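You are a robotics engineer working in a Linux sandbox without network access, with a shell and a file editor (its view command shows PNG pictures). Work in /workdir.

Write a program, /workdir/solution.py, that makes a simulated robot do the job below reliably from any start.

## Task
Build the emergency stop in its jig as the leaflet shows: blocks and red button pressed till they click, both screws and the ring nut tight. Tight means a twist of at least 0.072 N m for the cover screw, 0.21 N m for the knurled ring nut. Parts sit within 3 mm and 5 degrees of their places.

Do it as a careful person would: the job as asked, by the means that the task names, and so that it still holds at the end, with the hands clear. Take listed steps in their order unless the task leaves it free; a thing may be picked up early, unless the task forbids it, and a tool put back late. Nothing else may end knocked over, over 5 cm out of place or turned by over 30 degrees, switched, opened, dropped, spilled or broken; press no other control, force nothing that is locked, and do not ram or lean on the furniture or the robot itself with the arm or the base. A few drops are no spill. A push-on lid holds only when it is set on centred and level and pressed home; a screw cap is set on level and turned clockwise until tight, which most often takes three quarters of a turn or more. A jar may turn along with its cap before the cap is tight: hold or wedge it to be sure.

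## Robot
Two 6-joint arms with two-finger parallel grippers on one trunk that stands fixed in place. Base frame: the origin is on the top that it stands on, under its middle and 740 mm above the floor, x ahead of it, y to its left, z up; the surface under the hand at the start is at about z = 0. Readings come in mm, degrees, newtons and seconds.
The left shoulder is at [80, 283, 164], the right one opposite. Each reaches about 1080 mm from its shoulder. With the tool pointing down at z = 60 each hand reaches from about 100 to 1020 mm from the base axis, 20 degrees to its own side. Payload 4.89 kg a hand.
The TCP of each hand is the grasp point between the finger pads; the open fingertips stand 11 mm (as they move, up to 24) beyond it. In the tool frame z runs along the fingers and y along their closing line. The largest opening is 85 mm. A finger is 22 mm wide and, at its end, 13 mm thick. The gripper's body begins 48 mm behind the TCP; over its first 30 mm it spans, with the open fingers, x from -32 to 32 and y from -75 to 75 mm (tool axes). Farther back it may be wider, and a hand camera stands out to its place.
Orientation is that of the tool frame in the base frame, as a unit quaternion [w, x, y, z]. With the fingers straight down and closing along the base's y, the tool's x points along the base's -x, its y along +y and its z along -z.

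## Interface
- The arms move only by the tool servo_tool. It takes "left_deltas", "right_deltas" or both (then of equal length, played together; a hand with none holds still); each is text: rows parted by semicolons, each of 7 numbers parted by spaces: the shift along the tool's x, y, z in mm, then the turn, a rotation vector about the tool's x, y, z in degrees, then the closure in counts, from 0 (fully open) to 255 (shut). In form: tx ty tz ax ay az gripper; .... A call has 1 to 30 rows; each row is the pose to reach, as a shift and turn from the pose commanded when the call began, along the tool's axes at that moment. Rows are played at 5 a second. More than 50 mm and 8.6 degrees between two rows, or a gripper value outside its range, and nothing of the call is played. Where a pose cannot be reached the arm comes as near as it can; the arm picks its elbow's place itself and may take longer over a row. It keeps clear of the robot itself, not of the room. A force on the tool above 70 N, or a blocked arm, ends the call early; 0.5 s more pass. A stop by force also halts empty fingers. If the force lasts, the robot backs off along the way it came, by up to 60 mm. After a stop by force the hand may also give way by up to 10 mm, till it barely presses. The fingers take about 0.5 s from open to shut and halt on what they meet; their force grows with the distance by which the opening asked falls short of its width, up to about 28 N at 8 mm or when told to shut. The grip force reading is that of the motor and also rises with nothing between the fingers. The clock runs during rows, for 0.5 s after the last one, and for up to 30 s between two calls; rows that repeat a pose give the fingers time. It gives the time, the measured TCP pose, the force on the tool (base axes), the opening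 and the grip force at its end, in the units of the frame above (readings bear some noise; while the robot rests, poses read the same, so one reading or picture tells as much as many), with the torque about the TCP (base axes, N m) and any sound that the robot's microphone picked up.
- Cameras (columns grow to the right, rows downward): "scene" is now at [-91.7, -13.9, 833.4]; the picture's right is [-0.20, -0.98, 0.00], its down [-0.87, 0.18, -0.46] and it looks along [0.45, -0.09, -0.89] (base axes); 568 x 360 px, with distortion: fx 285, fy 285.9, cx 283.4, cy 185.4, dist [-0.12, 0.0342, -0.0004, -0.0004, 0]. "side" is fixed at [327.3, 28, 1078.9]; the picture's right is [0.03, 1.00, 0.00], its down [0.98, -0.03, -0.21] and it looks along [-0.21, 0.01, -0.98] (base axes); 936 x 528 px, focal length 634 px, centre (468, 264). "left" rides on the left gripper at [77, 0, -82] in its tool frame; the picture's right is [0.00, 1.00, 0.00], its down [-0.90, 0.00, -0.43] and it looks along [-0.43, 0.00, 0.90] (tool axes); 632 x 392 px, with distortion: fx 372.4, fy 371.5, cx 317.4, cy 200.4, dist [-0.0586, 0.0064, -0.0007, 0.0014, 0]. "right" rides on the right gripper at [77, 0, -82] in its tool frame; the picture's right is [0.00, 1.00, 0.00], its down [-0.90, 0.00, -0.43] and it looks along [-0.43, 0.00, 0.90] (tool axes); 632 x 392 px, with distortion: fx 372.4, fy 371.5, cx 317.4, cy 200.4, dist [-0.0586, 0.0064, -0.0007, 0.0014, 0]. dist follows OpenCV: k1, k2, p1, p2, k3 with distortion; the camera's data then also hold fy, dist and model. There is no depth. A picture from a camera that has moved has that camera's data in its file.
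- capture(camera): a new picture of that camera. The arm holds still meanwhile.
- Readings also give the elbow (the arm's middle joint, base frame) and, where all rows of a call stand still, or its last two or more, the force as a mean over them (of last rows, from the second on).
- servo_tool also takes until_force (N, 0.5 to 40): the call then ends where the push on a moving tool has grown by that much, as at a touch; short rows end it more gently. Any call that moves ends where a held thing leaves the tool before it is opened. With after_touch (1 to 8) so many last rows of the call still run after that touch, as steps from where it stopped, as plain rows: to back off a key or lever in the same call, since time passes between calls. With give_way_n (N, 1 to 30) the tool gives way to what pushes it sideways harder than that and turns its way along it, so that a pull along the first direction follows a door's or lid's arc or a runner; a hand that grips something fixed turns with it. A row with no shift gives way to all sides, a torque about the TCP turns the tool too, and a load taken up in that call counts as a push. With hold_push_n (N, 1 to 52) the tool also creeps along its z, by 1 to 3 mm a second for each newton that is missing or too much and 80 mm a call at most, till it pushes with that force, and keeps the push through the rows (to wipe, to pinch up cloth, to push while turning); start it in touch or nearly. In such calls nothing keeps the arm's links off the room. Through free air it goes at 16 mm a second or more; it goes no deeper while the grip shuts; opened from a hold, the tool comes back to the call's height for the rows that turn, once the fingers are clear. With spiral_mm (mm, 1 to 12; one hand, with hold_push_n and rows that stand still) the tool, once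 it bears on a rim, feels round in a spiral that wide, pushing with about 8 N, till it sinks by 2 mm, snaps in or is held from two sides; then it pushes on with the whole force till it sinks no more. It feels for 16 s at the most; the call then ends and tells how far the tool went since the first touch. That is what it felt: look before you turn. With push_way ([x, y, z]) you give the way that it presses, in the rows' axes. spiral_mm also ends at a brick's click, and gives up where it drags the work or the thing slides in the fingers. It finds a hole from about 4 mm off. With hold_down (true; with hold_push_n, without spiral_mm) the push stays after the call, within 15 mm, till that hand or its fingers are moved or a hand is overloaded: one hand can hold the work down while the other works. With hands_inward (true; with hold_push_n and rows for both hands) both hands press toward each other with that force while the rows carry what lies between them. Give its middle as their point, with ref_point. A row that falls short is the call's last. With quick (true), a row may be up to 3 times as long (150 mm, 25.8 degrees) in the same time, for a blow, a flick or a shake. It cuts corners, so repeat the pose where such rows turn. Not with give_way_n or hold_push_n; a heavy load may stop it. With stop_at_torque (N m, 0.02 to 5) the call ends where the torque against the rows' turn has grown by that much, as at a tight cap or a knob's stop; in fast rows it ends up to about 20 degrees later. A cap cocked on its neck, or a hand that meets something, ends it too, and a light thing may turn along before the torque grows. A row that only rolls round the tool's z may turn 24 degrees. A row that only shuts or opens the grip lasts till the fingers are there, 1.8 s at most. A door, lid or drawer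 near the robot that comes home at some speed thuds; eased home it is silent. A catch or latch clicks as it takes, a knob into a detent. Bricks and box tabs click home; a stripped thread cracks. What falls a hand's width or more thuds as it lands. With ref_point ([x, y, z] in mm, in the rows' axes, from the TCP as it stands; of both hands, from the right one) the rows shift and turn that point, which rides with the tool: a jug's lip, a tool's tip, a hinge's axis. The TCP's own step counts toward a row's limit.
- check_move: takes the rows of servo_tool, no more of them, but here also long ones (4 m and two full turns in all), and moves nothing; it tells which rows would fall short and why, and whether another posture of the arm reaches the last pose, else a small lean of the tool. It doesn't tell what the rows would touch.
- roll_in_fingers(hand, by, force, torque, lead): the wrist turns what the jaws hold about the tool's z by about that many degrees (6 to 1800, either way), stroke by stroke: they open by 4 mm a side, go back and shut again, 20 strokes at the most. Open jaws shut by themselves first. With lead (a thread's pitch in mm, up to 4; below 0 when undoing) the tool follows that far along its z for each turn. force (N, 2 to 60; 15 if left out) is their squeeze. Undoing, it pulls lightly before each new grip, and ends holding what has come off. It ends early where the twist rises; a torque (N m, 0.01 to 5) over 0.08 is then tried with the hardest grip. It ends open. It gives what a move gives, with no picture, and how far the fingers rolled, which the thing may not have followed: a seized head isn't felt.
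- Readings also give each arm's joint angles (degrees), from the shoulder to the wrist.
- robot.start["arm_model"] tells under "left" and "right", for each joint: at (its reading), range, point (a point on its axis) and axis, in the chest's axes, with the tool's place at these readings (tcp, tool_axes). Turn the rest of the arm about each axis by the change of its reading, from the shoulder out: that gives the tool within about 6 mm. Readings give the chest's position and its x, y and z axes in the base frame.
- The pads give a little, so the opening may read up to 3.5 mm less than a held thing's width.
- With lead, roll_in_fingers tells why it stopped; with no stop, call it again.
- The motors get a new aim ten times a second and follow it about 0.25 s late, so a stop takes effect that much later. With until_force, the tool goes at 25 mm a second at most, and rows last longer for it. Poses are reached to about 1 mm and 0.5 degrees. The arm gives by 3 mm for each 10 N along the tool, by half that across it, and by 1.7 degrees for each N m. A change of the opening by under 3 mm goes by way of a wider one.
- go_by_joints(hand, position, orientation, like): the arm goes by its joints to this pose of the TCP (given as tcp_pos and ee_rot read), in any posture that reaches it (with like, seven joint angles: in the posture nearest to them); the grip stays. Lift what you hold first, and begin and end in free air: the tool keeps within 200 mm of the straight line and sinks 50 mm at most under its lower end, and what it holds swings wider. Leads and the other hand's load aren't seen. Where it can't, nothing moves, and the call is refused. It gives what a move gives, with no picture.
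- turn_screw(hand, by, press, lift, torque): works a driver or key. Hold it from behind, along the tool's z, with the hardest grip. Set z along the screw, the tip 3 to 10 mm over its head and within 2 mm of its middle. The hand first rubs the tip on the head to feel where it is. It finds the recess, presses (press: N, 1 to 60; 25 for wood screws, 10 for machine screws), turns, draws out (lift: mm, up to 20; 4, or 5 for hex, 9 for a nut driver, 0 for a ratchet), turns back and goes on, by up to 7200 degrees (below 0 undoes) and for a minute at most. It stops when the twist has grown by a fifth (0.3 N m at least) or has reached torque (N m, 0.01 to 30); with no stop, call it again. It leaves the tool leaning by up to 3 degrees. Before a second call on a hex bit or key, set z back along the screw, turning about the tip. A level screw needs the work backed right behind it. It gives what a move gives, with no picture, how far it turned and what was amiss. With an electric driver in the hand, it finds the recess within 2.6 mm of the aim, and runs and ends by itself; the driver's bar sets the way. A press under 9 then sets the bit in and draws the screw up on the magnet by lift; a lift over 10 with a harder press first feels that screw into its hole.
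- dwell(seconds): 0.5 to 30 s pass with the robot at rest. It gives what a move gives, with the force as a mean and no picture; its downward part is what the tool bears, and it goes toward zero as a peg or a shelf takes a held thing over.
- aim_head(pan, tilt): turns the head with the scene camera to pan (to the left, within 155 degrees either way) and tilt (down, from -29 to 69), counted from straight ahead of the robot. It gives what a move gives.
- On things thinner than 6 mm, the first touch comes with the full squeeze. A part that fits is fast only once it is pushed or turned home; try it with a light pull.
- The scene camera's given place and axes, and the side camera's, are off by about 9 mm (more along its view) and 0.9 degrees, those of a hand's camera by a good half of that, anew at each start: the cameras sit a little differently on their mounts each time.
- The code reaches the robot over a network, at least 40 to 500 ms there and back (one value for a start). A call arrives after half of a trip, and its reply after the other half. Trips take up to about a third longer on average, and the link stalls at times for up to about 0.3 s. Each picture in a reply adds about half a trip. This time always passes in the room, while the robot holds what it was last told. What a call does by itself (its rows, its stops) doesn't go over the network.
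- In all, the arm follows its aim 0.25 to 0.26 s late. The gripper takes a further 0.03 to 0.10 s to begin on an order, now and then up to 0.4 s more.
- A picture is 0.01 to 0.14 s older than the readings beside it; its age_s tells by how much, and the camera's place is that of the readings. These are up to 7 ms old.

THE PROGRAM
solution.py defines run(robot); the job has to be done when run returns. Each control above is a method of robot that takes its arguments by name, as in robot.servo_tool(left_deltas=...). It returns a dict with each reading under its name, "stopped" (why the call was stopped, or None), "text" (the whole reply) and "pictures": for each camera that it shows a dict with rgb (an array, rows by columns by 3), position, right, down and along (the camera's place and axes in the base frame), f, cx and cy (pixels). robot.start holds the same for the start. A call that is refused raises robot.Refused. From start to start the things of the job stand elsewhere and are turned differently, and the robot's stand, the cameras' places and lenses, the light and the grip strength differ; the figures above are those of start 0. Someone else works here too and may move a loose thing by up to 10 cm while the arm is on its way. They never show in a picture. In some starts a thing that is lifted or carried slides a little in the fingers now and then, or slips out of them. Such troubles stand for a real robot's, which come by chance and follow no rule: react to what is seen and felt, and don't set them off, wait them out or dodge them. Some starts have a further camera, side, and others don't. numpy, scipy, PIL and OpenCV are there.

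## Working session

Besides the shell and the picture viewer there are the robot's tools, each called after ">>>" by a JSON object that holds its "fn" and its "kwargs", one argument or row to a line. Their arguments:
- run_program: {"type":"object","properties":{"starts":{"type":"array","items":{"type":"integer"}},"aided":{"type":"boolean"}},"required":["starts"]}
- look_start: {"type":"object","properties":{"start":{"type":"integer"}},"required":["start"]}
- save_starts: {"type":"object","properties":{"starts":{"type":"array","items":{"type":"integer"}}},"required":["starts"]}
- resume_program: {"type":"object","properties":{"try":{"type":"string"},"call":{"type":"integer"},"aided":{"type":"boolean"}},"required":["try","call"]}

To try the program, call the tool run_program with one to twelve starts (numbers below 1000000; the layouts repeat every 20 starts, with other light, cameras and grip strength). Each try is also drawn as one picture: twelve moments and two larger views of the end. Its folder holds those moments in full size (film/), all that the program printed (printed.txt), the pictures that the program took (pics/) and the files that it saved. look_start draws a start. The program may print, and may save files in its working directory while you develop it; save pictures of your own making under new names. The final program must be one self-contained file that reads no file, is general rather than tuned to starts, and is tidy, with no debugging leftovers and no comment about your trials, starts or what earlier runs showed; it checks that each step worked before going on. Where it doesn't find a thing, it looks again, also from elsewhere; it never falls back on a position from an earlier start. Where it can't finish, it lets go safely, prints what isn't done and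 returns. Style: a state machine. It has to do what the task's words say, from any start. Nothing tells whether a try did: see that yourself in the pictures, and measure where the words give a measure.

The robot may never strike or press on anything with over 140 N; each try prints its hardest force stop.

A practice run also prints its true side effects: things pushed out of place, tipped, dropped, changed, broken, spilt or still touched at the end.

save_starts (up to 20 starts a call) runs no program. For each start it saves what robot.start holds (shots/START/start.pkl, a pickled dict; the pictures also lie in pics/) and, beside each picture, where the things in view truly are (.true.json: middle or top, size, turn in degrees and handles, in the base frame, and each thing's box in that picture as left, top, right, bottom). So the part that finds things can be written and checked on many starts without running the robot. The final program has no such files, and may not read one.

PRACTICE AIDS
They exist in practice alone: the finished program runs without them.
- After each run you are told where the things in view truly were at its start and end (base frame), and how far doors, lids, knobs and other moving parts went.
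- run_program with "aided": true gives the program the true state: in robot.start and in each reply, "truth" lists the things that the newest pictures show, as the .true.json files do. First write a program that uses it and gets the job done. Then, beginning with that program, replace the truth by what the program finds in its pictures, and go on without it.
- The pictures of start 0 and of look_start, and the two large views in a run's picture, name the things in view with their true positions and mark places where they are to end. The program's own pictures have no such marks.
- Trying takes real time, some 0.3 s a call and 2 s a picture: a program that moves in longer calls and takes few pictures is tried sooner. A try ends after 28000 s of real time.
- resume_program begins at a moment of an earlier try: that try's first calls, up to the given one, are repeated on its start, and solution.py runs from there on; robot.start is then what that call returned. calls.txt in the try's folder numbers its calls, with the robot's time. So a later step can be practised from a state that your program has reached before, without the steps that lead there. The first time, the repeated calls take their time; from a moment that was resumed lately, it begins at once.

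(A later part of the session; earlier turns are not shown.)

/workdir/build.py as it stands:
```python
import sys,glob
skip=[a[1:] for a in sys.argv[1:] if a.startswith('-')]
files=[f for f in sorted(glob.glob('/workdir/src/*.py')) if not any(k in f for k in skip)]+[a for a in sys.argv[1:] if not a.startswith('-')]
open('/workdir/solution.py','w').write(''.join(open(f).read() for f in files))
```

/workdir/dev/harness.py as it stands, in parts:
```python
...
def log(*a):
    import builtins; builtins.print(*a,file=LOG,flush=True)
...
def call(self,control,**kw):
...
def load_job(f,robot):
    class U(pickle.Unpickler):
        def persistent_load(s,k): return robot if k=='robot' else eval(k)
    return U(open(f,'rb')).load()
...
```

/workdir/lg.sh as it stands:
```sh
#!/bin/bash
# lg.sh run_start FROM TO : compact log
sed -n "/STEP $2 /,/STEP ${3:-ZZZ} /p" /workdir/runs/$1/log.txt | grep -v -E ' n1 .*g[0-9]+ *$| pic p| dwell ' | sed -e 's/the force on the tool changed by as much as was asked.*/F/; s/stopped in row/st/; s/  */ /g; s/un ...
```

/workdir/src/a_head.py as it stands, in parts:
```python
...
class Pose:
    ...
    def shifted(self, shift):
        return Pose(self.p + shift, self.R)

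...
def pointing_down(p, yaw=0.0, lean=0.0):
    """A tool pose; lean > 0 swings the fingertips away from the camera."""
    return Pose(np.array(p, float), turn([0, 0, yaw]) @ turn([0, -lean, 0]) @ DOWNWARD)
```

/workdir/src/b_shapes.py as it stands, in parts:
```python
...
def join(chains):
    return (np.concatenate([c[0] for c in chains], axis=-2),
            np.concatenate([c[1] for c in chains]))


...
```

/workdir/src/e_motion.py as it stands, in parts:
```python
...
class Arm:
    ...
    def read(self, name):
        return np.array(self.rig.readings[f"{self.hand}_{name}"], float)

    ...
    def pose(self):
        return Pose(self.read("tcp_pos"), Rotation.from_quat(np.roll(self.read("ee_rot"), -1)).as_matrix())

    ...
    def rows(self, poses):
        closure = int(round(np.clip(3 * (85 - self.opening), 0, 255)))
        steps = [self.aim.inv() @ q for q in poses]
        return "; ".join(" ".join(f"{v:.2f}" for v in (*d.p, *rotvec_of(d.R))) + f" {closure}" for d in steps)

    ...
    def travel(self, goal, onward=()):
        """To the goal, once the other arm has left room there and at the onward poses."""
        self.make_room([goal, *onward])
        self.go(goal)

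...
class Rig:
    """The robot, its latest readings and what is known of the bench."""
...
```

```bash
cd /workdir && ./lg.sh 034_start2 RUN_FIRST_SCREW | grep -v -E "servo . n(2|3|9|21) .*g0 $" | head -75 | cut -c1-200
```

```text
STEP RUN_FIRST_SCREW call 126 t274 real 249
 #128 t279 servo r n11 [171.9 -2.6 91.2] y-60 l0.3 F[-0.5 0.1 0.2] w19.0 g0 {'uf': 4} 
 #135 t309 roll_ r n1 [170.5 -0.5 88.9] y-60 l0.2 F[ 0.6 0.2 -0.1] w14.8 g0 {'by': 360, 'force': 15, 'torque': 0.06} fingers rolled: 360.0 | strokes: 3
 #142 t340 roll_ r n1 [170.3 -0.7 88.7] y-61 l0.3 F[ 0.6 -0.1 0.6] w14.7 g0 {'by': 360, 'force': 15, 'torque': 0.06} fingers rolled: 360.0 | strokes: 3
 #147 t377 roll_ r n1 [170.3 -1. 88.1] y64 l0.1 F[-0.4 0.9 0.3] w14.8 g0 {'by': 360, 'force': 15, 'torque': 0.06} fingers rolled: 280.0 | strokes: 4 | stopped: the twist at the wrist rose to the torqu
 #149 t382 servo r n16 [170.2 -1.4 144. ] y-60 l0.4 F[-0.2 -0.7 0. ] w18.7 g0 
 height 1.9 a0.91
STEP SECOND_SCREW call 150 t382 real 348
 grip second screw right y-165 l0 w9 o27 c20 end [170.1 -98.9 90.5] y45 l0
 #151 t392 servo r n20 [194.7 93.3 141.5] y100 l0.2 F[0.3 0.1 0.8] w26.6 g0 
 #152 t395 servo r n14 [209. 151.2 139.7] y-165 l0.1 F[ 0.2 -0.8 -0.4] w26.6 g0 
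 confirm second screw [209.8 149.9 27. ] y89.8 t0 TRUE [210. 150. 27.] y-90.0 t0 err [-0.2 -0.1 0. ]
 #154 t401 servo r n17 [210.2 149. 73.3] y-165 l0.1 F[0.1 0.8 0.5] w26.6 g0 {'uf': 4} 
 #158 t405 servo r n4 [210. 150.1 66. ] y-165 l0.1 F[ 0.6 -0.4 0.3] w26.6 g0 {'uf': 4} 
 #159 t406 servo r n3 [210.1 150.9 66.3] y-165 l0.0 F[-0.4 -0.1 -0.1] w9.0 g40 
 #160 t408 servo r n5 [208.9 150.2 111.5] y-165 l0.1 F[-0.3 -0.5 0.2] w9.0 g40 
 #161 t413 servo r n23 [169.6 -98.8 138.2] y45 l0.2 F[ 0.6 -0.8 -0.1] w9.0 g40 
 held second screw d[-0.7 0.2 -0.1] rot[-0.4 -0.5 -0. ] a0.82 at[-1.2 0.3 60.9] tilt 0.6 TRUE [170. -98. 99.] y120.0 t0 err [ 0.3 -0. 0.3]
 case [-0.57, -0.03, 0.0] 0.36
 #164 t416 servo r n3 [168.6 -99.4 128.8] y45 l0.6 F[ 0.9 -0.5 -0.1] w9.0 g40 {'uf': 3.0} 
 #170 t426 servo r n29 [170.1 -99.6 89.9] y45 l0.6 F[ 0.1 0.5 -0.5] w9.0 g40 {'uf': 4} st 28 (right hand): F
STEP RUN_SECOND_SCREW call 172 t428 real 383
 #174 t433 servo r n11 [169.3 -98.5 92.6] y45 l0.2 F[ 0.8 -0.4 0. ] w18.8 g0 {'uf': 4} 
 #181 t464 roll_ r n1 [169.5 -99.3 88.9] y45 l0.3 F[0.2 0. 1.6] w14.8 g0 {'by': 360, 'force': 15, 'torque': 0.06} fingers rolled: 360.0 | strokes: 4
 #188 t494 roll_ r n1 [170.1 -98.4 88.1] y36 l0.1 F[-0.1 -0.1 -0.3] w14.5 g0 {'by': 360, 'force': 15, 'torque': 0.06} fingers rolled: 220.0 | strokes: 4 | stopped: the twist at the wrist rose to the t
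 height 0.9 a0.64
STEP TIGHTEN_FIRST_SCREW call 191 t497 real 444
 grip screwdriver left y-103 l8 w33 o51 c38 end [237.8 120.8 319.7] y-120 l35
 #192 t503 servo l n20 [ 46.6 148.2 102.4] y-103 l7.9 F[0.1 0.2 0.3] w51.0 g0 
 confirm screwdriver [ 56.5 195. 14.1] y-102.9 t88 TRUE [ 57. 198. 15.] y78.0 t0 err [-0.5 -3. -0.9]
 #194 t508 servo l n17 [ 48.3 153.8 34.3] y-103 l7.9 F[ 0.3 -0.2 0.2] w51.0 g0 {'uf': 4} 
 #197 t511 servo l n4 [ 47.2 156.3 26.1] y-103 l7.9 F[0.5 0.6 0.1] w51.0 g0 {'uf': 4} 
 #198 t512 servo l n3 [ 48. 156.3 26.6] y-103 l7.8 F[-0.1 0.2 0.7] w33.2 g39 
 #199 t514 servo l n5 [ 47.7 156.2 71.3] y-103 l7.8 F[-1.1 -0.1 -0.9] w0.1 g30 
PRINT Trouble with tightening the first screw: the screwdriver has left the left hand
STEP TIGHTEN_FIRST_SCREW call 199 t514 real 455
 #200 t516 servo l n5 [ 50.9 152.8 103.4] y-90 l0.2 F[-1.1 -0.6 -0.8] w85.3 g0 
 finds screwdriver [(0.81, 0.44), (0.8, 0.44)]
 spot screwdriver (array([ 59.7, 190.9, 14.1]), -101, 88)
 grip screwdriver left y-101 l8 w33 o51 c29 end [237.8 120.8 239.7] y-120 l34
 #202 t520 servo l n5 [ 50. 141.5 101.4] y-101 l8.1 F[ 0. 0.2 -0.1] w51.3 g0 
 confirm screwdriver [ 59.9 190.4 14.1] y-101.1 t88 TRUE [ 62. 193. 15.] y78.0 t22 err [-2.1 -2.6 -0.9]
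 #204 t525 servo l n17 [ 52.5 151. 34.6] y-101 l8.1 F[-0.1 0.6 0.3] w51.3 g0 {'uf': 4} 
 #206 t528 servo l n5 [ 52.1 150.9 26.5] y-101 l8.1 F[ 0.1 1.3 -0.2] w51.3 g0 {'uf': 4} 
 #207 t529 servo l n3 [ 52.1 150.9 26.5] y-101 l8.1 F[-0.2 -0.2 0.5] w33.1 g40 
 #208 t530 servo l n5 [ 52.7 150.5 70.7] y-101 l8.0 F[ 0.6 -0.7 -0.5] w33.1 g40 
 #209 t534 servo l n10 [234.9 120.5 241.4] y-120 l34.2 F[ 0.4 -0.6 -1. ] w32.6 g38 
 held screwdriver d[-0.3 0.2 1.2] rot[-0.1 -1.5 0.4] a0.46 at[137.1 0.9 40.2] tilt 43.9 TRUE [248. 141. 204.] y59.0 t45 err [-2.7 -2.8 0.4]
 #211 t538 servo r n10 [186.3 38.8 322.2] y60 l43.9 F[-0.8 0.3 0.4] w51.6 g0 
 #212 t542 servo r n20 [213.8 84.5 267.4] y60 l43.9 F[ 0.2 0. -0.4] w51.6 g0 {'uf': 4} 
 #214 t544 servo r n4 [217.5 91.5 263. ] y60 l43.9 F[-0.4 1.2 0.6] w51.6 g0 {'uf': 4} 
 #215 t546 servo r n3 [217.5 91.2 263.2] y60 l43.8 F[ 0.2 -0.5 -0.1] w32.6 g40 
 #217 t548 servo l n4 [258.5 162.7 310.7] y-120 l34.3 F[ 0.7 -0.4 0.4] w55.5 g0 
 held screwdriver d[ 1.3 0. -1.3] rot[ 0.2 -0.2 0. ] a0.49 at[ 2.4 -0.3 180.1] tilt 44.0 TRUE [248. 141. 203.] y59.0 t45 err [-3.9 -4.5 1.2]
 #219 t552 servo l n8 [284. 232.6 431.1] y-133 l0.4 F[-0.4 -0.4 -0.1] w55.5 g0 
 #220 t556 servo r n14 [170.8 0.3 271.6] y110 l0.9 F[ 0. -0.4 -1. ] w32.6 g39 
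 twist 0.006 F[ 0. -0.3 -1.6] [-130.0, -25.0]
 held screwdriver d[ 0.9 -0.1 2.9] rot[0.1 0.3 0. ] a0.53 at[ 3.8 -0.5 183. ] tilt 0.9 TRUE [171. 2. 188.] y95.0 t86 err [ 1. -3.8 2. ]
 case [0.6, 0.33, 0.0] 0.18
 #227 t564 servo r n2 [170.9 0.4 254.9] y110 l1.1 F[-0.6 -0.3 -0.6] w32.6 g40 
 #230 t567 servo r n12 [170.1 -0.3 254.1] y110 l1.2 F[ 0.7 0. -0.1] w32.6 g40 {'uf': 3} st 4 (right hand): F
 #231 t573 servo r n30 [170.7 -0. 253.2] y50 l1.2 F[-0.1 -1.8 10. ] w32.6 g40 {'hold_push_n': 9, 'stop_at_torque': 0.07} 
 twist 0.010 F[-0.3 -0.2 9.7] [-130.0, -49.0]
 #237 t585 servo r n30 [170.1 0.2 252.8] y-10 l1.5 F[-1. -1.4 8.7] w32.6 g40 {'hold_push_n': 9, 'stop_at_torque': 0.07} 
 twist -0.002 F[-0.3 -1.2 8. ] [-130.0, -108.0]
 #243 t593 servo r n10 [170. -0.7 252.9] y-30 l1.5 F[-0.1 -0.2 7.8] w32.6 g40 {'hold_push_n': 9, 'stop_at_torque': 0.07} 
 twist 0.016 F[ 0.4 -0.4 7.9] [-130.0, -128.0]
 #249 t600 servo r n2 [170.9 -1.5 261. ] y-30 l1.5 F[ 0.8 -0.2 -1.4] w32.6 g40 
 #250 t604 servo r n18 [169.8 0.1 263. ] y110 l1.3 F[ 0.6 -0.6 -1.5] w32.6 g40 
 held screwdriver d[ 0.3 -0. -0.2] rot[-0. 0.1 -0. ] a0.50 at[ 4.2 -0.5 182.8] tilt 1.2 TRUE [170. 2. 180.] y101.0 t86 err [ 0.4 -3.8 1.6]
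 case [0.83, 0.6, 0.0] 0.11
 #253 t607 servo r n12 [170.8 0.3 253.9] y110 l1.3 F[0.3 0.5 0.9] w32.6 g40 {'uf': 3} st 5 (right hand): F
 #254 t624 servo r n2 [171.7 0.7 253.8] y109 l1.6 F[-0.9 0.5 7.2] w32.3 g40 {'hold_push_n': 9, 'spiral_mm': 2} the right tool went since the first touch: [0.9, 0.3, 0.0]
 #255 t631 servo r n30 [173. 0.1 252.7] y50 l1.6 F[ 0.4 -1.6 7.3] w32.3 g40 {'hold_push_n': 9, 'stop_at_torque': 0.07} 
 twist 0.000 F[-0.1 -0.8 6.9] [-130.0, -136.0]
```

```bash
cd /workdir && cat > dev/x.py <<'EOF'

def run(robot):
    job=load_job('/workdir/runs/034_start0/job_0113_FIRST_SCREW.pkl',robot); job.rig.readings.update(robot.start); JOB[0]=job
    arm=job.rig.arms['right']; arm.opening=0
    G=pointing_down([130,1,150],120); arm.travel(G)
    Rig.call=_call
    def raw(*ds,**kw):
        """exact bookkeeping: no re-aiming"""
        P=[G.shifted(np.array(d,float)) for d in ds]
        job.rig.call('servo_tool',right_deltas=arm.rows(P),**kw); arm.aim=P[-1]
        return np.round(arm.pose.p-P[-1].p,2)
    def fmt(E): return ' '.join('(%.1f %.1f %.1f)'%tuple(e) for e in E)
    for ax in (0,1,2):
        e=np.eye(3)[ax]; E=[]; Q=[]
        for s in list(np.arange(0.4,4.1,.4))+list(np.arange(3.6,-.1,-.4)): E.append(raw(s*e)); Q.append(arm.read('joint angles'))
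        log('steps',ax,fmt(E))
    for d in ((0,0,10),(4,0,10),(-4,0,10),(0,4,10),(0,-4,10)):
        log('approach',d,fmt([raw(d,d,np.array(d)/2,(0,0,0)) for _ in range(5)]))
    for st in (1,3,8):
        E=[]
        for _ in range(4): raw((0,0,24),(0,0,24)); E.append(raw(*[(0,0,z) for z in np.arange(24-st,-.1,-st)]))
        log('descent',st,fmt(E))
    E=[]
    for d in ((0,0,10),(4,0,10),(-4,0,10),(0,4,10),(0,-4,10)):
        raw(d); raw((0,0,0)); E.append(raw(*[(a*np.cos(k*2.4),a*np.sin(k*2.4),0) for k,a in enumerate(np.linspace(4,0,16))]))
    log('dither',fmt(E))
    log('rest',fmt([raw(*[(0,0,0)]*10) for _ in range(4)]))
    log('descent steps',fmt([raw((0,0,-z)) for z in np.arange(1,16)]))
    log('descent steps 3',fmt([raw((0,0,-z)) for z in np.arange(15,-30,-3)]))
EOF
python3 build.py dev/harness.py dev/x.py
```

```text
(no output)
```

>>> {"fn": "resume_program", "kwargs": {
  "try": "034_start0",
  "call": 113,
  "aided": true
}}

```text
start 0: the program ran to its end; ended at 480 s after 160 calls; force stops 0; side effects: none; picture: runs/035_start0/film.png
truly, at the start (base frame, mm): switch cover middle [317.0, 147.0, 25.0], turned 95.0 degrees; legend ring middle [158.0, -165.0, 44.0], turned -90.0 degrees; contact block middle [142.0, 218.0, 21.0], turned 6.0 degrees; contact block middle [210.0, -35.0, 21.0], turned 177.0 degrees; terminal block middle [121.0, 266.0, 20.0], turned 94.0 degrees; knurled ring nut middle [147.0, -228.0, 36.0], turned 93.0 degrees; mushroom button middle [95.0, -245.0, 38.0], turned 90.0 degrees; leaflet middle [506.0, 51.0, 133.0], turned -87.0 degrees; cross screwdriver middle [295.0, -153.0, 15.0], turned -75.0 degrees
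truly, at the end (base frame, mm): switch cover middle [129.0, 60.0, 66.0], turned -89.0 degrees; legend ring middle [158.0, -165.0, 44.0], turned -90.0 degrees; contact block middle [130.0, 41.0, 31.0], turned -90.0 degrees; contact block middle [130.0, 70.0, 25.0], turned 90.0 degrees; terminal block middle [130.0, 19.0, 30.0], turned -89.0 degrees; knurled ring nut middle [147.0, -228.0, 36.0], turned 93.0 degrees; mushroom button middle [95.0, -245.0, 38.0], turned 90.0 degrees; switch case middle [130.0, 48.0, 20.0], turned -90.0 degrees; cross screwdriver middle [295.0, -153.0, 15.0], turned -75.0 degrees; leaflet middle [506.0, 51.0, 133.0], turned -87.0 degrees
```

```bash
cd /workdir && cat runs/035_start0/log.txt | cut -c1-500
```

```text
  #1 t285 servo r n21 [130.   14.  172.5] y75 l0.5 F[-0.5  0.   0. ] w0.2 g23  
  #2 t287 servo r n8 [130.5   3.2 169.9] y121 l0.3 F[ 0.2  0.5 -0.5] w0.2 g23  
steps 0 (-0.9 1.2 14.6) (0.2 1.1 14.8) (-0.3 1.2 14.8) (0.3 0.7 14.8) (-0.1 0.8 14.8) (-0.3 2.0 14.5) (0.3 0.5 14.5) (-0.2 0.7 13.5) (-0.6 0.7 13.9) (-0.3 1.3 14.1) (-1.1 1.6 15.0) (-0.7 1.6 14.9) (-0.9 1.5 15.0) (-0.4 1.5 14.9) (-1.3 1.7 15.0) (-0.9 1.7 15.0) (-0.5 1.7 15.0) (-0.8 1.2 14.9) (-0.3 1.2 14.9) (0.2 1.4 14.8)
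steps 1 (-0.9 1.3 14.7) (-0.8 1.9 14.7) (-0.6 1.4 13.8) (-0.7 1.0 13.9) (-0.6 1.8 15.3) (-0.5 1.4 15.3) (-0.5 1.0 15.3) (-0.2 1.5 15.2) (-0.2 1.1 15.2) (-0.2 0.7 15.2) (0.8 0.8 15.0) (-0.2 1.5 14.9) (-0.3 0.8 14.0) (-0.6 1.2 14.9) (-0.6 1.6 14.8) (-0.5 1.1 14.8) (0.6 1.7 14.8) (0.5 2.1 14.9) (0.2 1.4 14.2) (0.2 1.8 14.1)
steps 2 (0.1 1.0 13.8) (0.1 1.1 13.4) (0.2 1.9 13.8) (0.1 0.8 14.5) (0.1 0.9 14.1) (0.0 1.1 14.5) (0.0 1.1 14.0) (0.3 1.5 14.2) (0.4 1.5 13.9) (0.3 1.7 14.7) (0.3 1.7 15.1) (0.2 1.7 14.3) (-0.3 1.8 13.9) (-0.4 1.7 13.4) (-1.4 2.0 14.1) (-0.2 1.8 14.0) (-0.3 1.8 13.5) (-0.3 1.8 14.1) (-0.3 1.8 14.4) (-0.3 1.8 14.8)
approach (0, 0, 10) (-0.7 1.0 13.6) (-0.6 1.6 15.2) (-0.7 0.9 13.7) (-0.7 0.8 14.8) (-0.6 1.4 14.7)
approach (4, 0, 10) (-0.5 0.6 13.8) (0.3 0.0 14.0) (0.4 1.1 13.6) (0.4 0.7 14.9) (0.7 1.0 14.7)
approach (-4, 0, 10) (-0.2 0.5 13.7) (0.1 0.5 13.5) (-0.7 0.4 13.7) (0.2 2.4 14.8) (-0.3 1.9 13.9)
approach (0, 4, 10) (0.1 1.4 15.0) (0.3 1.8 14.6) (0.5 0.6 15.2) (-1.1 0.8 13.8) (-1.1 1.4 15.4)
approach (0, -4, 10) (-0.2 2.4 13.7) (-0.6 1.6 13.0) (-0.6 2.5 14.1) (0.3 2.0 13.8) (-0.1 1.4 15.1)
descent 1 (-0.2 1.4 14.3) (0.1 1.3 14.2) (0.6 1.4 14.3) (-1.2 1.1 14.3)
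descent 3 (0.3 1.1 13.9) (-0.4 1.9 14.8) (-0.4 2.1 14.4) (0.1 1.4 14.2)
descent 8 (0.4 1.6 13.2) (-0.2 1.6 14.0) (-0.9 0.7 13.9) (0.9 1.7 14.9)
dither (-1.2 1.6 13.9) (0.0 1.9 14.4) (-0.4 1.7 15.0) (-1.2 2.0 14.2) (-1.0 1.1 15.1)
rest (-1.0 1.1 15.1) (-1.0 1.1 15.1) (-1.0 1.1 15.1) (-1.0 1.1 15.1)
descent steps (-1.0 1.1 16.1) (0.0 1.0 15.2) (-1.1 1.3 15.0) (-1.2 1.0 15.1) (-1.2 1.3 15.0) (-2.0 1.4 14.3) (-0.5 1.2 14.4) (-0.8 1.1 14.6) (-0.6 1.0 14.4) (-0.6 1.1 14.3) (-0.6 1.1 14.7) (-0.6 1.1 15.7) (-0.6 1.1 14.8) (0.6 0.9 14.8) (0.3 0.9 14.2)
descent steps 3 (0.4 1.0 14.3) (-0.7 1.4 14.4) (0.5 0.8 14.8) (0.2 0.0 14.8) (0.3 -0.1 15.2) (-0.8 0.2 14.1) (-0.9 -0.1 14.8) (-0.2 1.9 15.4) (1.3 1.3 15.6) (0.6 0.4 16.0) (0.9 0.7 15.0) (0.2 1.7 15.2) (0.6 1.4 14.2) (-1.2 1.1 14.1) (-0.9 2.0 14.0)
```

```bash
cd /workdir && ls && wc -l src/*.py dev/*.py && cat src/a_head.py src/b_shapes.py
```

```text
build.py
dev
lg.sh
mont.py
pics
runs
shots
solution.py
src
start0
t.py
tab.py
v
   123 src/a_head.py
   215 src/b_shapes.py
    79 src/c_kin.py
   410 src/d_vision.py
   315 src/e_motion.py
   165 src/f_grips.py
   115 src/g_scout.py
   168 src/h_hands.py
   142 src/i_driver.py
   219 src/j_job.py
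   119 dev/base0.py
    38 dev/collect.py
    97 dev/harness.py
    52 dev/lib.py
     6 dev/sub.py
    18 dev/t_cal.py
    46 dev/t_col.py
    24 dev/t_drv.py
    21 dev/t_find.py
    17 dev/t_hover.py
     8 dev/t_leaf.py
    23 dev/t_plan.py
    12 dev/t_plan2.py
    23 dev/truth.py
    92 dev/vis0.py
    29 dev/x.py
     9 dev/x1.py
  2585 total
"""Builds an emergency stop in its jig with a two-armed robot.

The job is a state machine (class Job) that follows the leaflet: two contact
blocks, the terminal block, the cover, two screws, the legend ring, the ring
nut and the red button.  Lengths are in mm, angles in degrees, forces in N.
"""
import itertools
import math
from dataclasses import dataclass, replace
from enum import Enum
from functools import cached_property

import cv2
import numpy as np
from scipy.ndimage import gaussian_filter1d
from scipy.sparse.csgraph import dijkstra
from scipy.spatial.transform import Rotation


class Failed(Exception):
    """A step did not work."""


class Blocked(Failed):
    """The arm has no clear way to a pose."""


class Dropped(Failed):
    """The thing in the hand has left it."""


# ---------------------------------------------------------------- geometry

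UP = np.array([0.0, 0.0, 1.0])
DOWNWARD = np.diag([-1.0, 1.0, -1.0])


def vec(*values):
    return np.array(values, float)


def norm(v):
    return np.linalg.norm(v, axis=-1)


def unit(v):
    return v / np.maximum(norm(v)[..., None], 1e-9)


def wrap(angle, period=360.0):
    return (angle + period / 2) % period - period / 2


def bearing(v):
    return math.degrees(math.atan2(v[1], v[0]))


def toward(angle):
    return vec(math.cos(math.radians(angle)), math.sin(math.radians(angle)), 0)


def turn(rotvec):
    return Rotation.from_rotvec(np.array(rotvec, float), degrees=True).as_matrix()


def rotvec_of(matrix):
    return Rotation.from_matrix(matrix).as_rotvec(degrees=True)


def swing(a, b):
    """Rotation vector of the shortest turn from direction a to direction b."""
    axis = np.cross(a, b)
    return unit(axis) * math.degrees(math.atan2(norm(axis), np.dot(a, b)))


@dataclass(eq=False)
class Pose:
    """A rigid placement: origin p and axes R (columns)."""
    p: np.ndarray
    R: np.ndarray

    def __matmul__(self, other):
        return Pose(self.p + self.R @ other.p, self.R @ other.R)

    def inv(self):
        return Pose(-self.R.T @ self.p, self.R.T)

    def apply(self, points):
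        return np.asarray(points, float) @ self.R.T + self.p

    def shifted(self, shift):
        return Pose(self.p + shift, self.R)

    def raised(self, height):
        return self.shifted(height * UP)

    def at_height(self, z):
        return self.raised(z - self.p[2])

    def turned(self, rotvec, about=None):
        """This pose after a turn round a point (its origin if left out), in base axes."""
        about, R = self.p if about is None else about, turn(rotvec)
        return Pose(about + R @ (self.p - about), R @ self.R)

    def angle_to(self, other):
        return float(norm(rotvec_of(self.R.T @ other.R)))

    @property
    def yaw(self):
        return bearing(self.R[:, 0])

    @property
    def tilt(self):
        return math.degrees(math.acos(np.clip(self.R[2, 2], -1, 1)))


def upright(x=0.0, y=0.0, z=0.0, yaw=0.0):
    return Pose(vec(x, y, z), turn([0, 0, yaw]))


def pointing_down(p, yaw=0.0, lean=0.0):
    """A tool pose; lean > 0 swings the fingertips away from the camera."""
    return Pose(np.array(p, float), turn([0, 0, yaw]) @ turn([0, -lean, 0]) @ DOWNWARD)


# ------------------------------------------------------------------ shapes

def beads(a, b, radius, count):
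    """Spheres along a link; a and b may hold one point for each pose."""
    share = np.linspace(0, 1, count)[:, None]
    a, b = np.asarray(a, float)[..., None, :], np.asarray(b, float)[..., None, :]
    return a + (b - a) * share, np.full(count, float(radius))


def join(chains):
    return (np.concatenate([c[0] for c in chains], axis=-2),
            np.concatenate([c[1] for c in chains]))


def gap(a, b):
    """Least distance between two sets of spheres, for each pose."""
    squares = ((a[0] ** 2).sum(-1)[..., :, None] + (b[0] ** 2).sum(-1)[..., None, :]
               - 2 * a[0] @ np.swapaxes(b[0], -1, -2))
    return (np.sqrt(np.maximum(squares, 0)) - a[1][:, None] - b[1]).min(axis=(-1, -2))


@dataclass
class Solid:
    """A box (half sizes hx, hy) or, without hy, a cylinder (radius hx) or a cone
    (radius top at its upper end).  With z0 = z1 it is only an outline on a face."""
    z0: float
    z1: float
    hx: float
    hy: float = None
    x: float = 0.0
    y: float = 0.0
    top: float = None
    colour: str = None
    drawn: bool = True

    @property
    def flat(self):
        return self.z1 == self.z0

    @cached_property
    def middle(self):
        return vec(self.x, self.y, (self.z0 + self.z1) / 2)

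    @property
    def radii(self):
        return self.hx, self.hx if self.top is None else self.top

    @cached_property
    def half(self):
        wide = max(self.radii)
        return vec(wide, wide if self.hy is None else self.hy, (self.z1 - self.z0) / 2)

    @cached_property
    def corners(self):
        if self.hy is not None:
            return self.middle + self.half * np.array(list(itertools.product((-1, 1), repeat=3)))
        ring = np.array([toward(a) for a in range(0, 360, 20)])
        return np.vstack([vec(self.x, self.y, z) + r * ring for z, r in zip((self.z0, self.z1), self.radii)])

    def edges(self, eye):
        """Points on the edges and outlines as seen from eye, and the edges' directions."""
        lines, points, along = [], [], []
        levels = [self.z1] if self.flat else [self.z0, self.z1]
        if self.hy is not None:
            signs = np.array([(1, 1), (-1, 1), (-1, -1), (1, -1)])
            ring = [[vec(self.x + sx * self.hx, self.y + sy * self.hy, z) for sx, sy in signs] for z in levels]
            lines += [(level[i - 1], level[i]) for level in ring for i in range(4)]
            lines += [] if self.flat else list(zip(*ring))
        else:
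            for z, r in zip(levels, self.radii):
                out = np.array([toward(a) for a in np.arange(0, 360, 360 / int(np.clip(2 * r, 12, 32)))])
                points.append(vec(self.x, self.y, z) + r * out)
                along.append(np.cross(UP, out))
            if not self.flat:
                (r0, r1), sight = self.radii, eye - self.middle
                ratio = (r0 + (r1 - r0) * (eye[2] - self.z0) / (self.z1 - self.z0)) / max(norm(sight[:2]), 1e-6)
                for side in (1, -1) if abs(ratio) < 0.95 else ():
                    out = toward(bearing(sight) + side * math.degrees(math.acos(ratio)))
                    lines.append((vec(self.x, self.y, self.z0) + r0 * out, vec(self.x, self.y, self.z1) + r1 * out))
        for a, b in lines:
            length = norm(b - a)
            count, trim = int(np.clip(length / 3, 2, 14)), np.clip(2.0 / length, 0.06, 0.3)
            points.append(a + (b - a) * np.linspace(trim, 1 - trim, count)[:, None])
            along.append(np.tile((b - a) / length, (count, 1)))
        return np.vstack(points), np.vstack(along)

    def hides(self, points, eye):
        """Whether the solid stands between each point and the eye."""
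        start, way, half = points - self.middle, eye - points, self.half - 0.5
        way = np.where(np.abs(way) < 1e-6, 1e-6, way)
        enter, leave = (-np.sign(way) * half - start) / way, (np.sign(way) * half - start) / way
        if self.hy is None:
            a, b = (way[:, :2] ** 2).sum(1), (way[:, :2] * start[:, :2]).sum(1)
            root = np.sqrt(np.maximum(b * b - a * ((start[:, :2] ** 2).sum(1) - (min(self.radii) - 0.5) ** 2), 0))
            enter[:, :2], leave[:, :2] = ((-b - root) / a)[:, None], ((-b + root) / a)[:, None]
        return np.maximum(enter.max(1), 0) < leave.min(1)

    def gap(self, centres, radii):
        """Least distance to spheres given in the solid's own frame, for each pose."""
        q = np.abs(centres - self.middle)
        if self.hy is None:
            d = np.stack([norm(q[..., :2]) - self.half[0], q[..., 2] - self.half[2]], axis=-1)
        else:
            d = q - self.half
        return (norm(np.maximum(d, 0)) + np.minimum(d.max(-1), 0) - radii).min(-1)

    def spheres(self):
        radius = max(self.half.min(), 7.0)
        spans = [np.linspace(-1, 1, math.ceil(h / radius * 1.3)) * (h - radius) if h > radius else [0.0]
                 for h in self.half]
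        centres = self.middle + np.array(list(itertools.product(*spans)))
        return centres, np.full(len(centres), radius * 1.15)


@dataclass(eq=False)
class Shape:
    """Solids in a frame whose z is up when the thing stands as it is built in."""
    colour: str
    solids: list
    period: float = 180.0     # it looks the same after this turn about z; 0 if round

    @property
    def bodies(self):
        return [s for s in self.solids if not s.flat]

    @cached_property
    def corners(self):
        return np.vstack([s.corners for s in self.bodies])

    @cached_property
    def middle(self):
        return (self.corners.min(0) + self.corners.max(0)) / 2

    @cached_property
    def spheres(self):
        return join([s.spheres() for s in self.bodies])

    def edges(self, eye):
        """The edge points that the shape itself does not hide, and their directions."""
        points, along = map(np.vstack, zip(*[s.edges(eye) for s in self.solids if s.drawn]))
        seen = ~np.any([s.hides(points, eye) for s in self.bodies], axis=0)
        return points[seen], along[seen]

    def carrying(self, other, seat):
        """This shape with another one standing on it, turned by a multiple of 90 degrees."""
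        across, added = abs(seat.R[0, 0]) < 0.5, []
        for s in other.solids:
            x, y, z = seat.apply([s.x, s.y, 0])
            s = replace(s, x=x, y=y, z0=s.z0 + z, z1=s.z1 + z)
            added.append(replace(s, hx=s.hy, hy=s.hx) if across and s.hy is not None else s)
        return Shape(self.colour, self.solids + added, self.period)


def mark(z, hx, hy=None, x=0.0, y=0.0, colour=None):
    return Solid(z, z, hx, hy, x, y, colour=colour)


BOTH = (1, -1)
JIG = Shape("wood", [Solid(0, 18, 80, 50, colour="wood", drawn=False), mark(18, 80, 50),
                     Solid(18, 30, 57.5, 29.5, colour="grey", drawn=False)]
            + [mark(18, 3.8, x=69 * sx, y=38 * sy) for sx in BOTH for sy in BOTH])
CASE = Shape("grey", [mark(30, 56, 29, colour="grey"), mark(16, 6.4, 19.4, x=31)]
             + [part for s in BOTH for part in (
                 Solid(18, 30, 8, 29, x=48 * s, drawn=False), Solid(18, 30, 40, 3.5, y=25.5 * s, drawn=False),
                 Solid(30, 34, 40, 1.2, y=23.2 * s, drawn=False), mark(30, 2.7, x=49 * s),
                 mark(16, 7.4, 16.4, x=9 * s))], 360)
TRAY = Shape("wood", [Solid(0, 30, 75, 65, colour="wood")])
CONTACT = Shape("red", [Solid(0, 40, 16, 7, colour="red"), Solid(40, 42, 3, 3)]
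                + [mark(40, 2.7, x=10 * s) for s in BOTH])
TERMINAL = Shape("green", [Solid(0, 40, 19, 6, colour="green")]
                 + [mark(40, 2.7, x=x) for x in (-13.5, -4.5, 4.5, 13.5)])
COVER = Shape("grey", [Solid(0, 34, 56, 29, colour="grey"), Solid(34, 50, 10.6, colour="grey"), mark(50, 6.35)]
              + [mark(34, 2.8, x=49 * s) for s in BOTH])
SCREW = Shape("steel", [Solid(0, 40, 2.5, colour="steel"), Solid(40, 44, 4.5, colour="steel")], 0)
RING = Shape("yellow", [Solid(0, 4, 27, colour="yellow"), mark(4, 11.5, colour="hole")], 0)
NUT = Shape("black", [Solid(0, 11, 16, colour="black"), mark(11, 11.4)], 0)
BUTTON = Shape("red", [Solid(0, 13, 6), Solid(13, 24, 10, colour="red"), Solid(24, 32, 20, colour="red"),
                       Solid(32, 36, 20, top=13, colour="red", drawn=False)], 0)
DRIVER = Shape("blue", [Solid(0, 4, 0.5, top=2.8), Solid(4, 99, 3), Solid(99, 123, 12.6, colour="blue"),
                        Solid(123, 145, 12.6, top=16), Solid(145, 188, 16),
                        Solid(188, 203, 16, top=11, colour="blue")], 0)
LEAFLET = Shape("white", [Solid(0, 297, 2, 210, colour="white")], 360)


@dataclass(eq=False)
class Thing:
    """Something on the bench; pose is None while its place is not known."""
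    name: str
    shape: Shape
    pose: Pose = None
    ground: float = 0.0     # the height of what it stands on
    doubt: float = 0.0      # how far off its pose may be
    trail: np.ndarray = None    # where to look for it first

    @property
    def loose(self):
        return self.shape in (CONTACT, TERMINAL, COVER, SCREW, RING, NUT, BUTTON, DRIVER)

    @property
    def top(self):
        return self.pose.apply(self.shape.corners)[:, 2].max()

    @property
    def middle(self):
        return self.pose.apply(self.shape.middle)

    def hides(self, points, eye):
        back = self.pose.inv()
        return np.any([s.hides(back.apply(points), back.apply(eye)) for s in self.shape.bodies], axis=0)

    def gap(self, spheres):
        centres = self.pose.inv().apply(spheres[0])
        return np.min([s.gap(centres, spheres[1]) for s in self.shape.bodies], axis=0)
```

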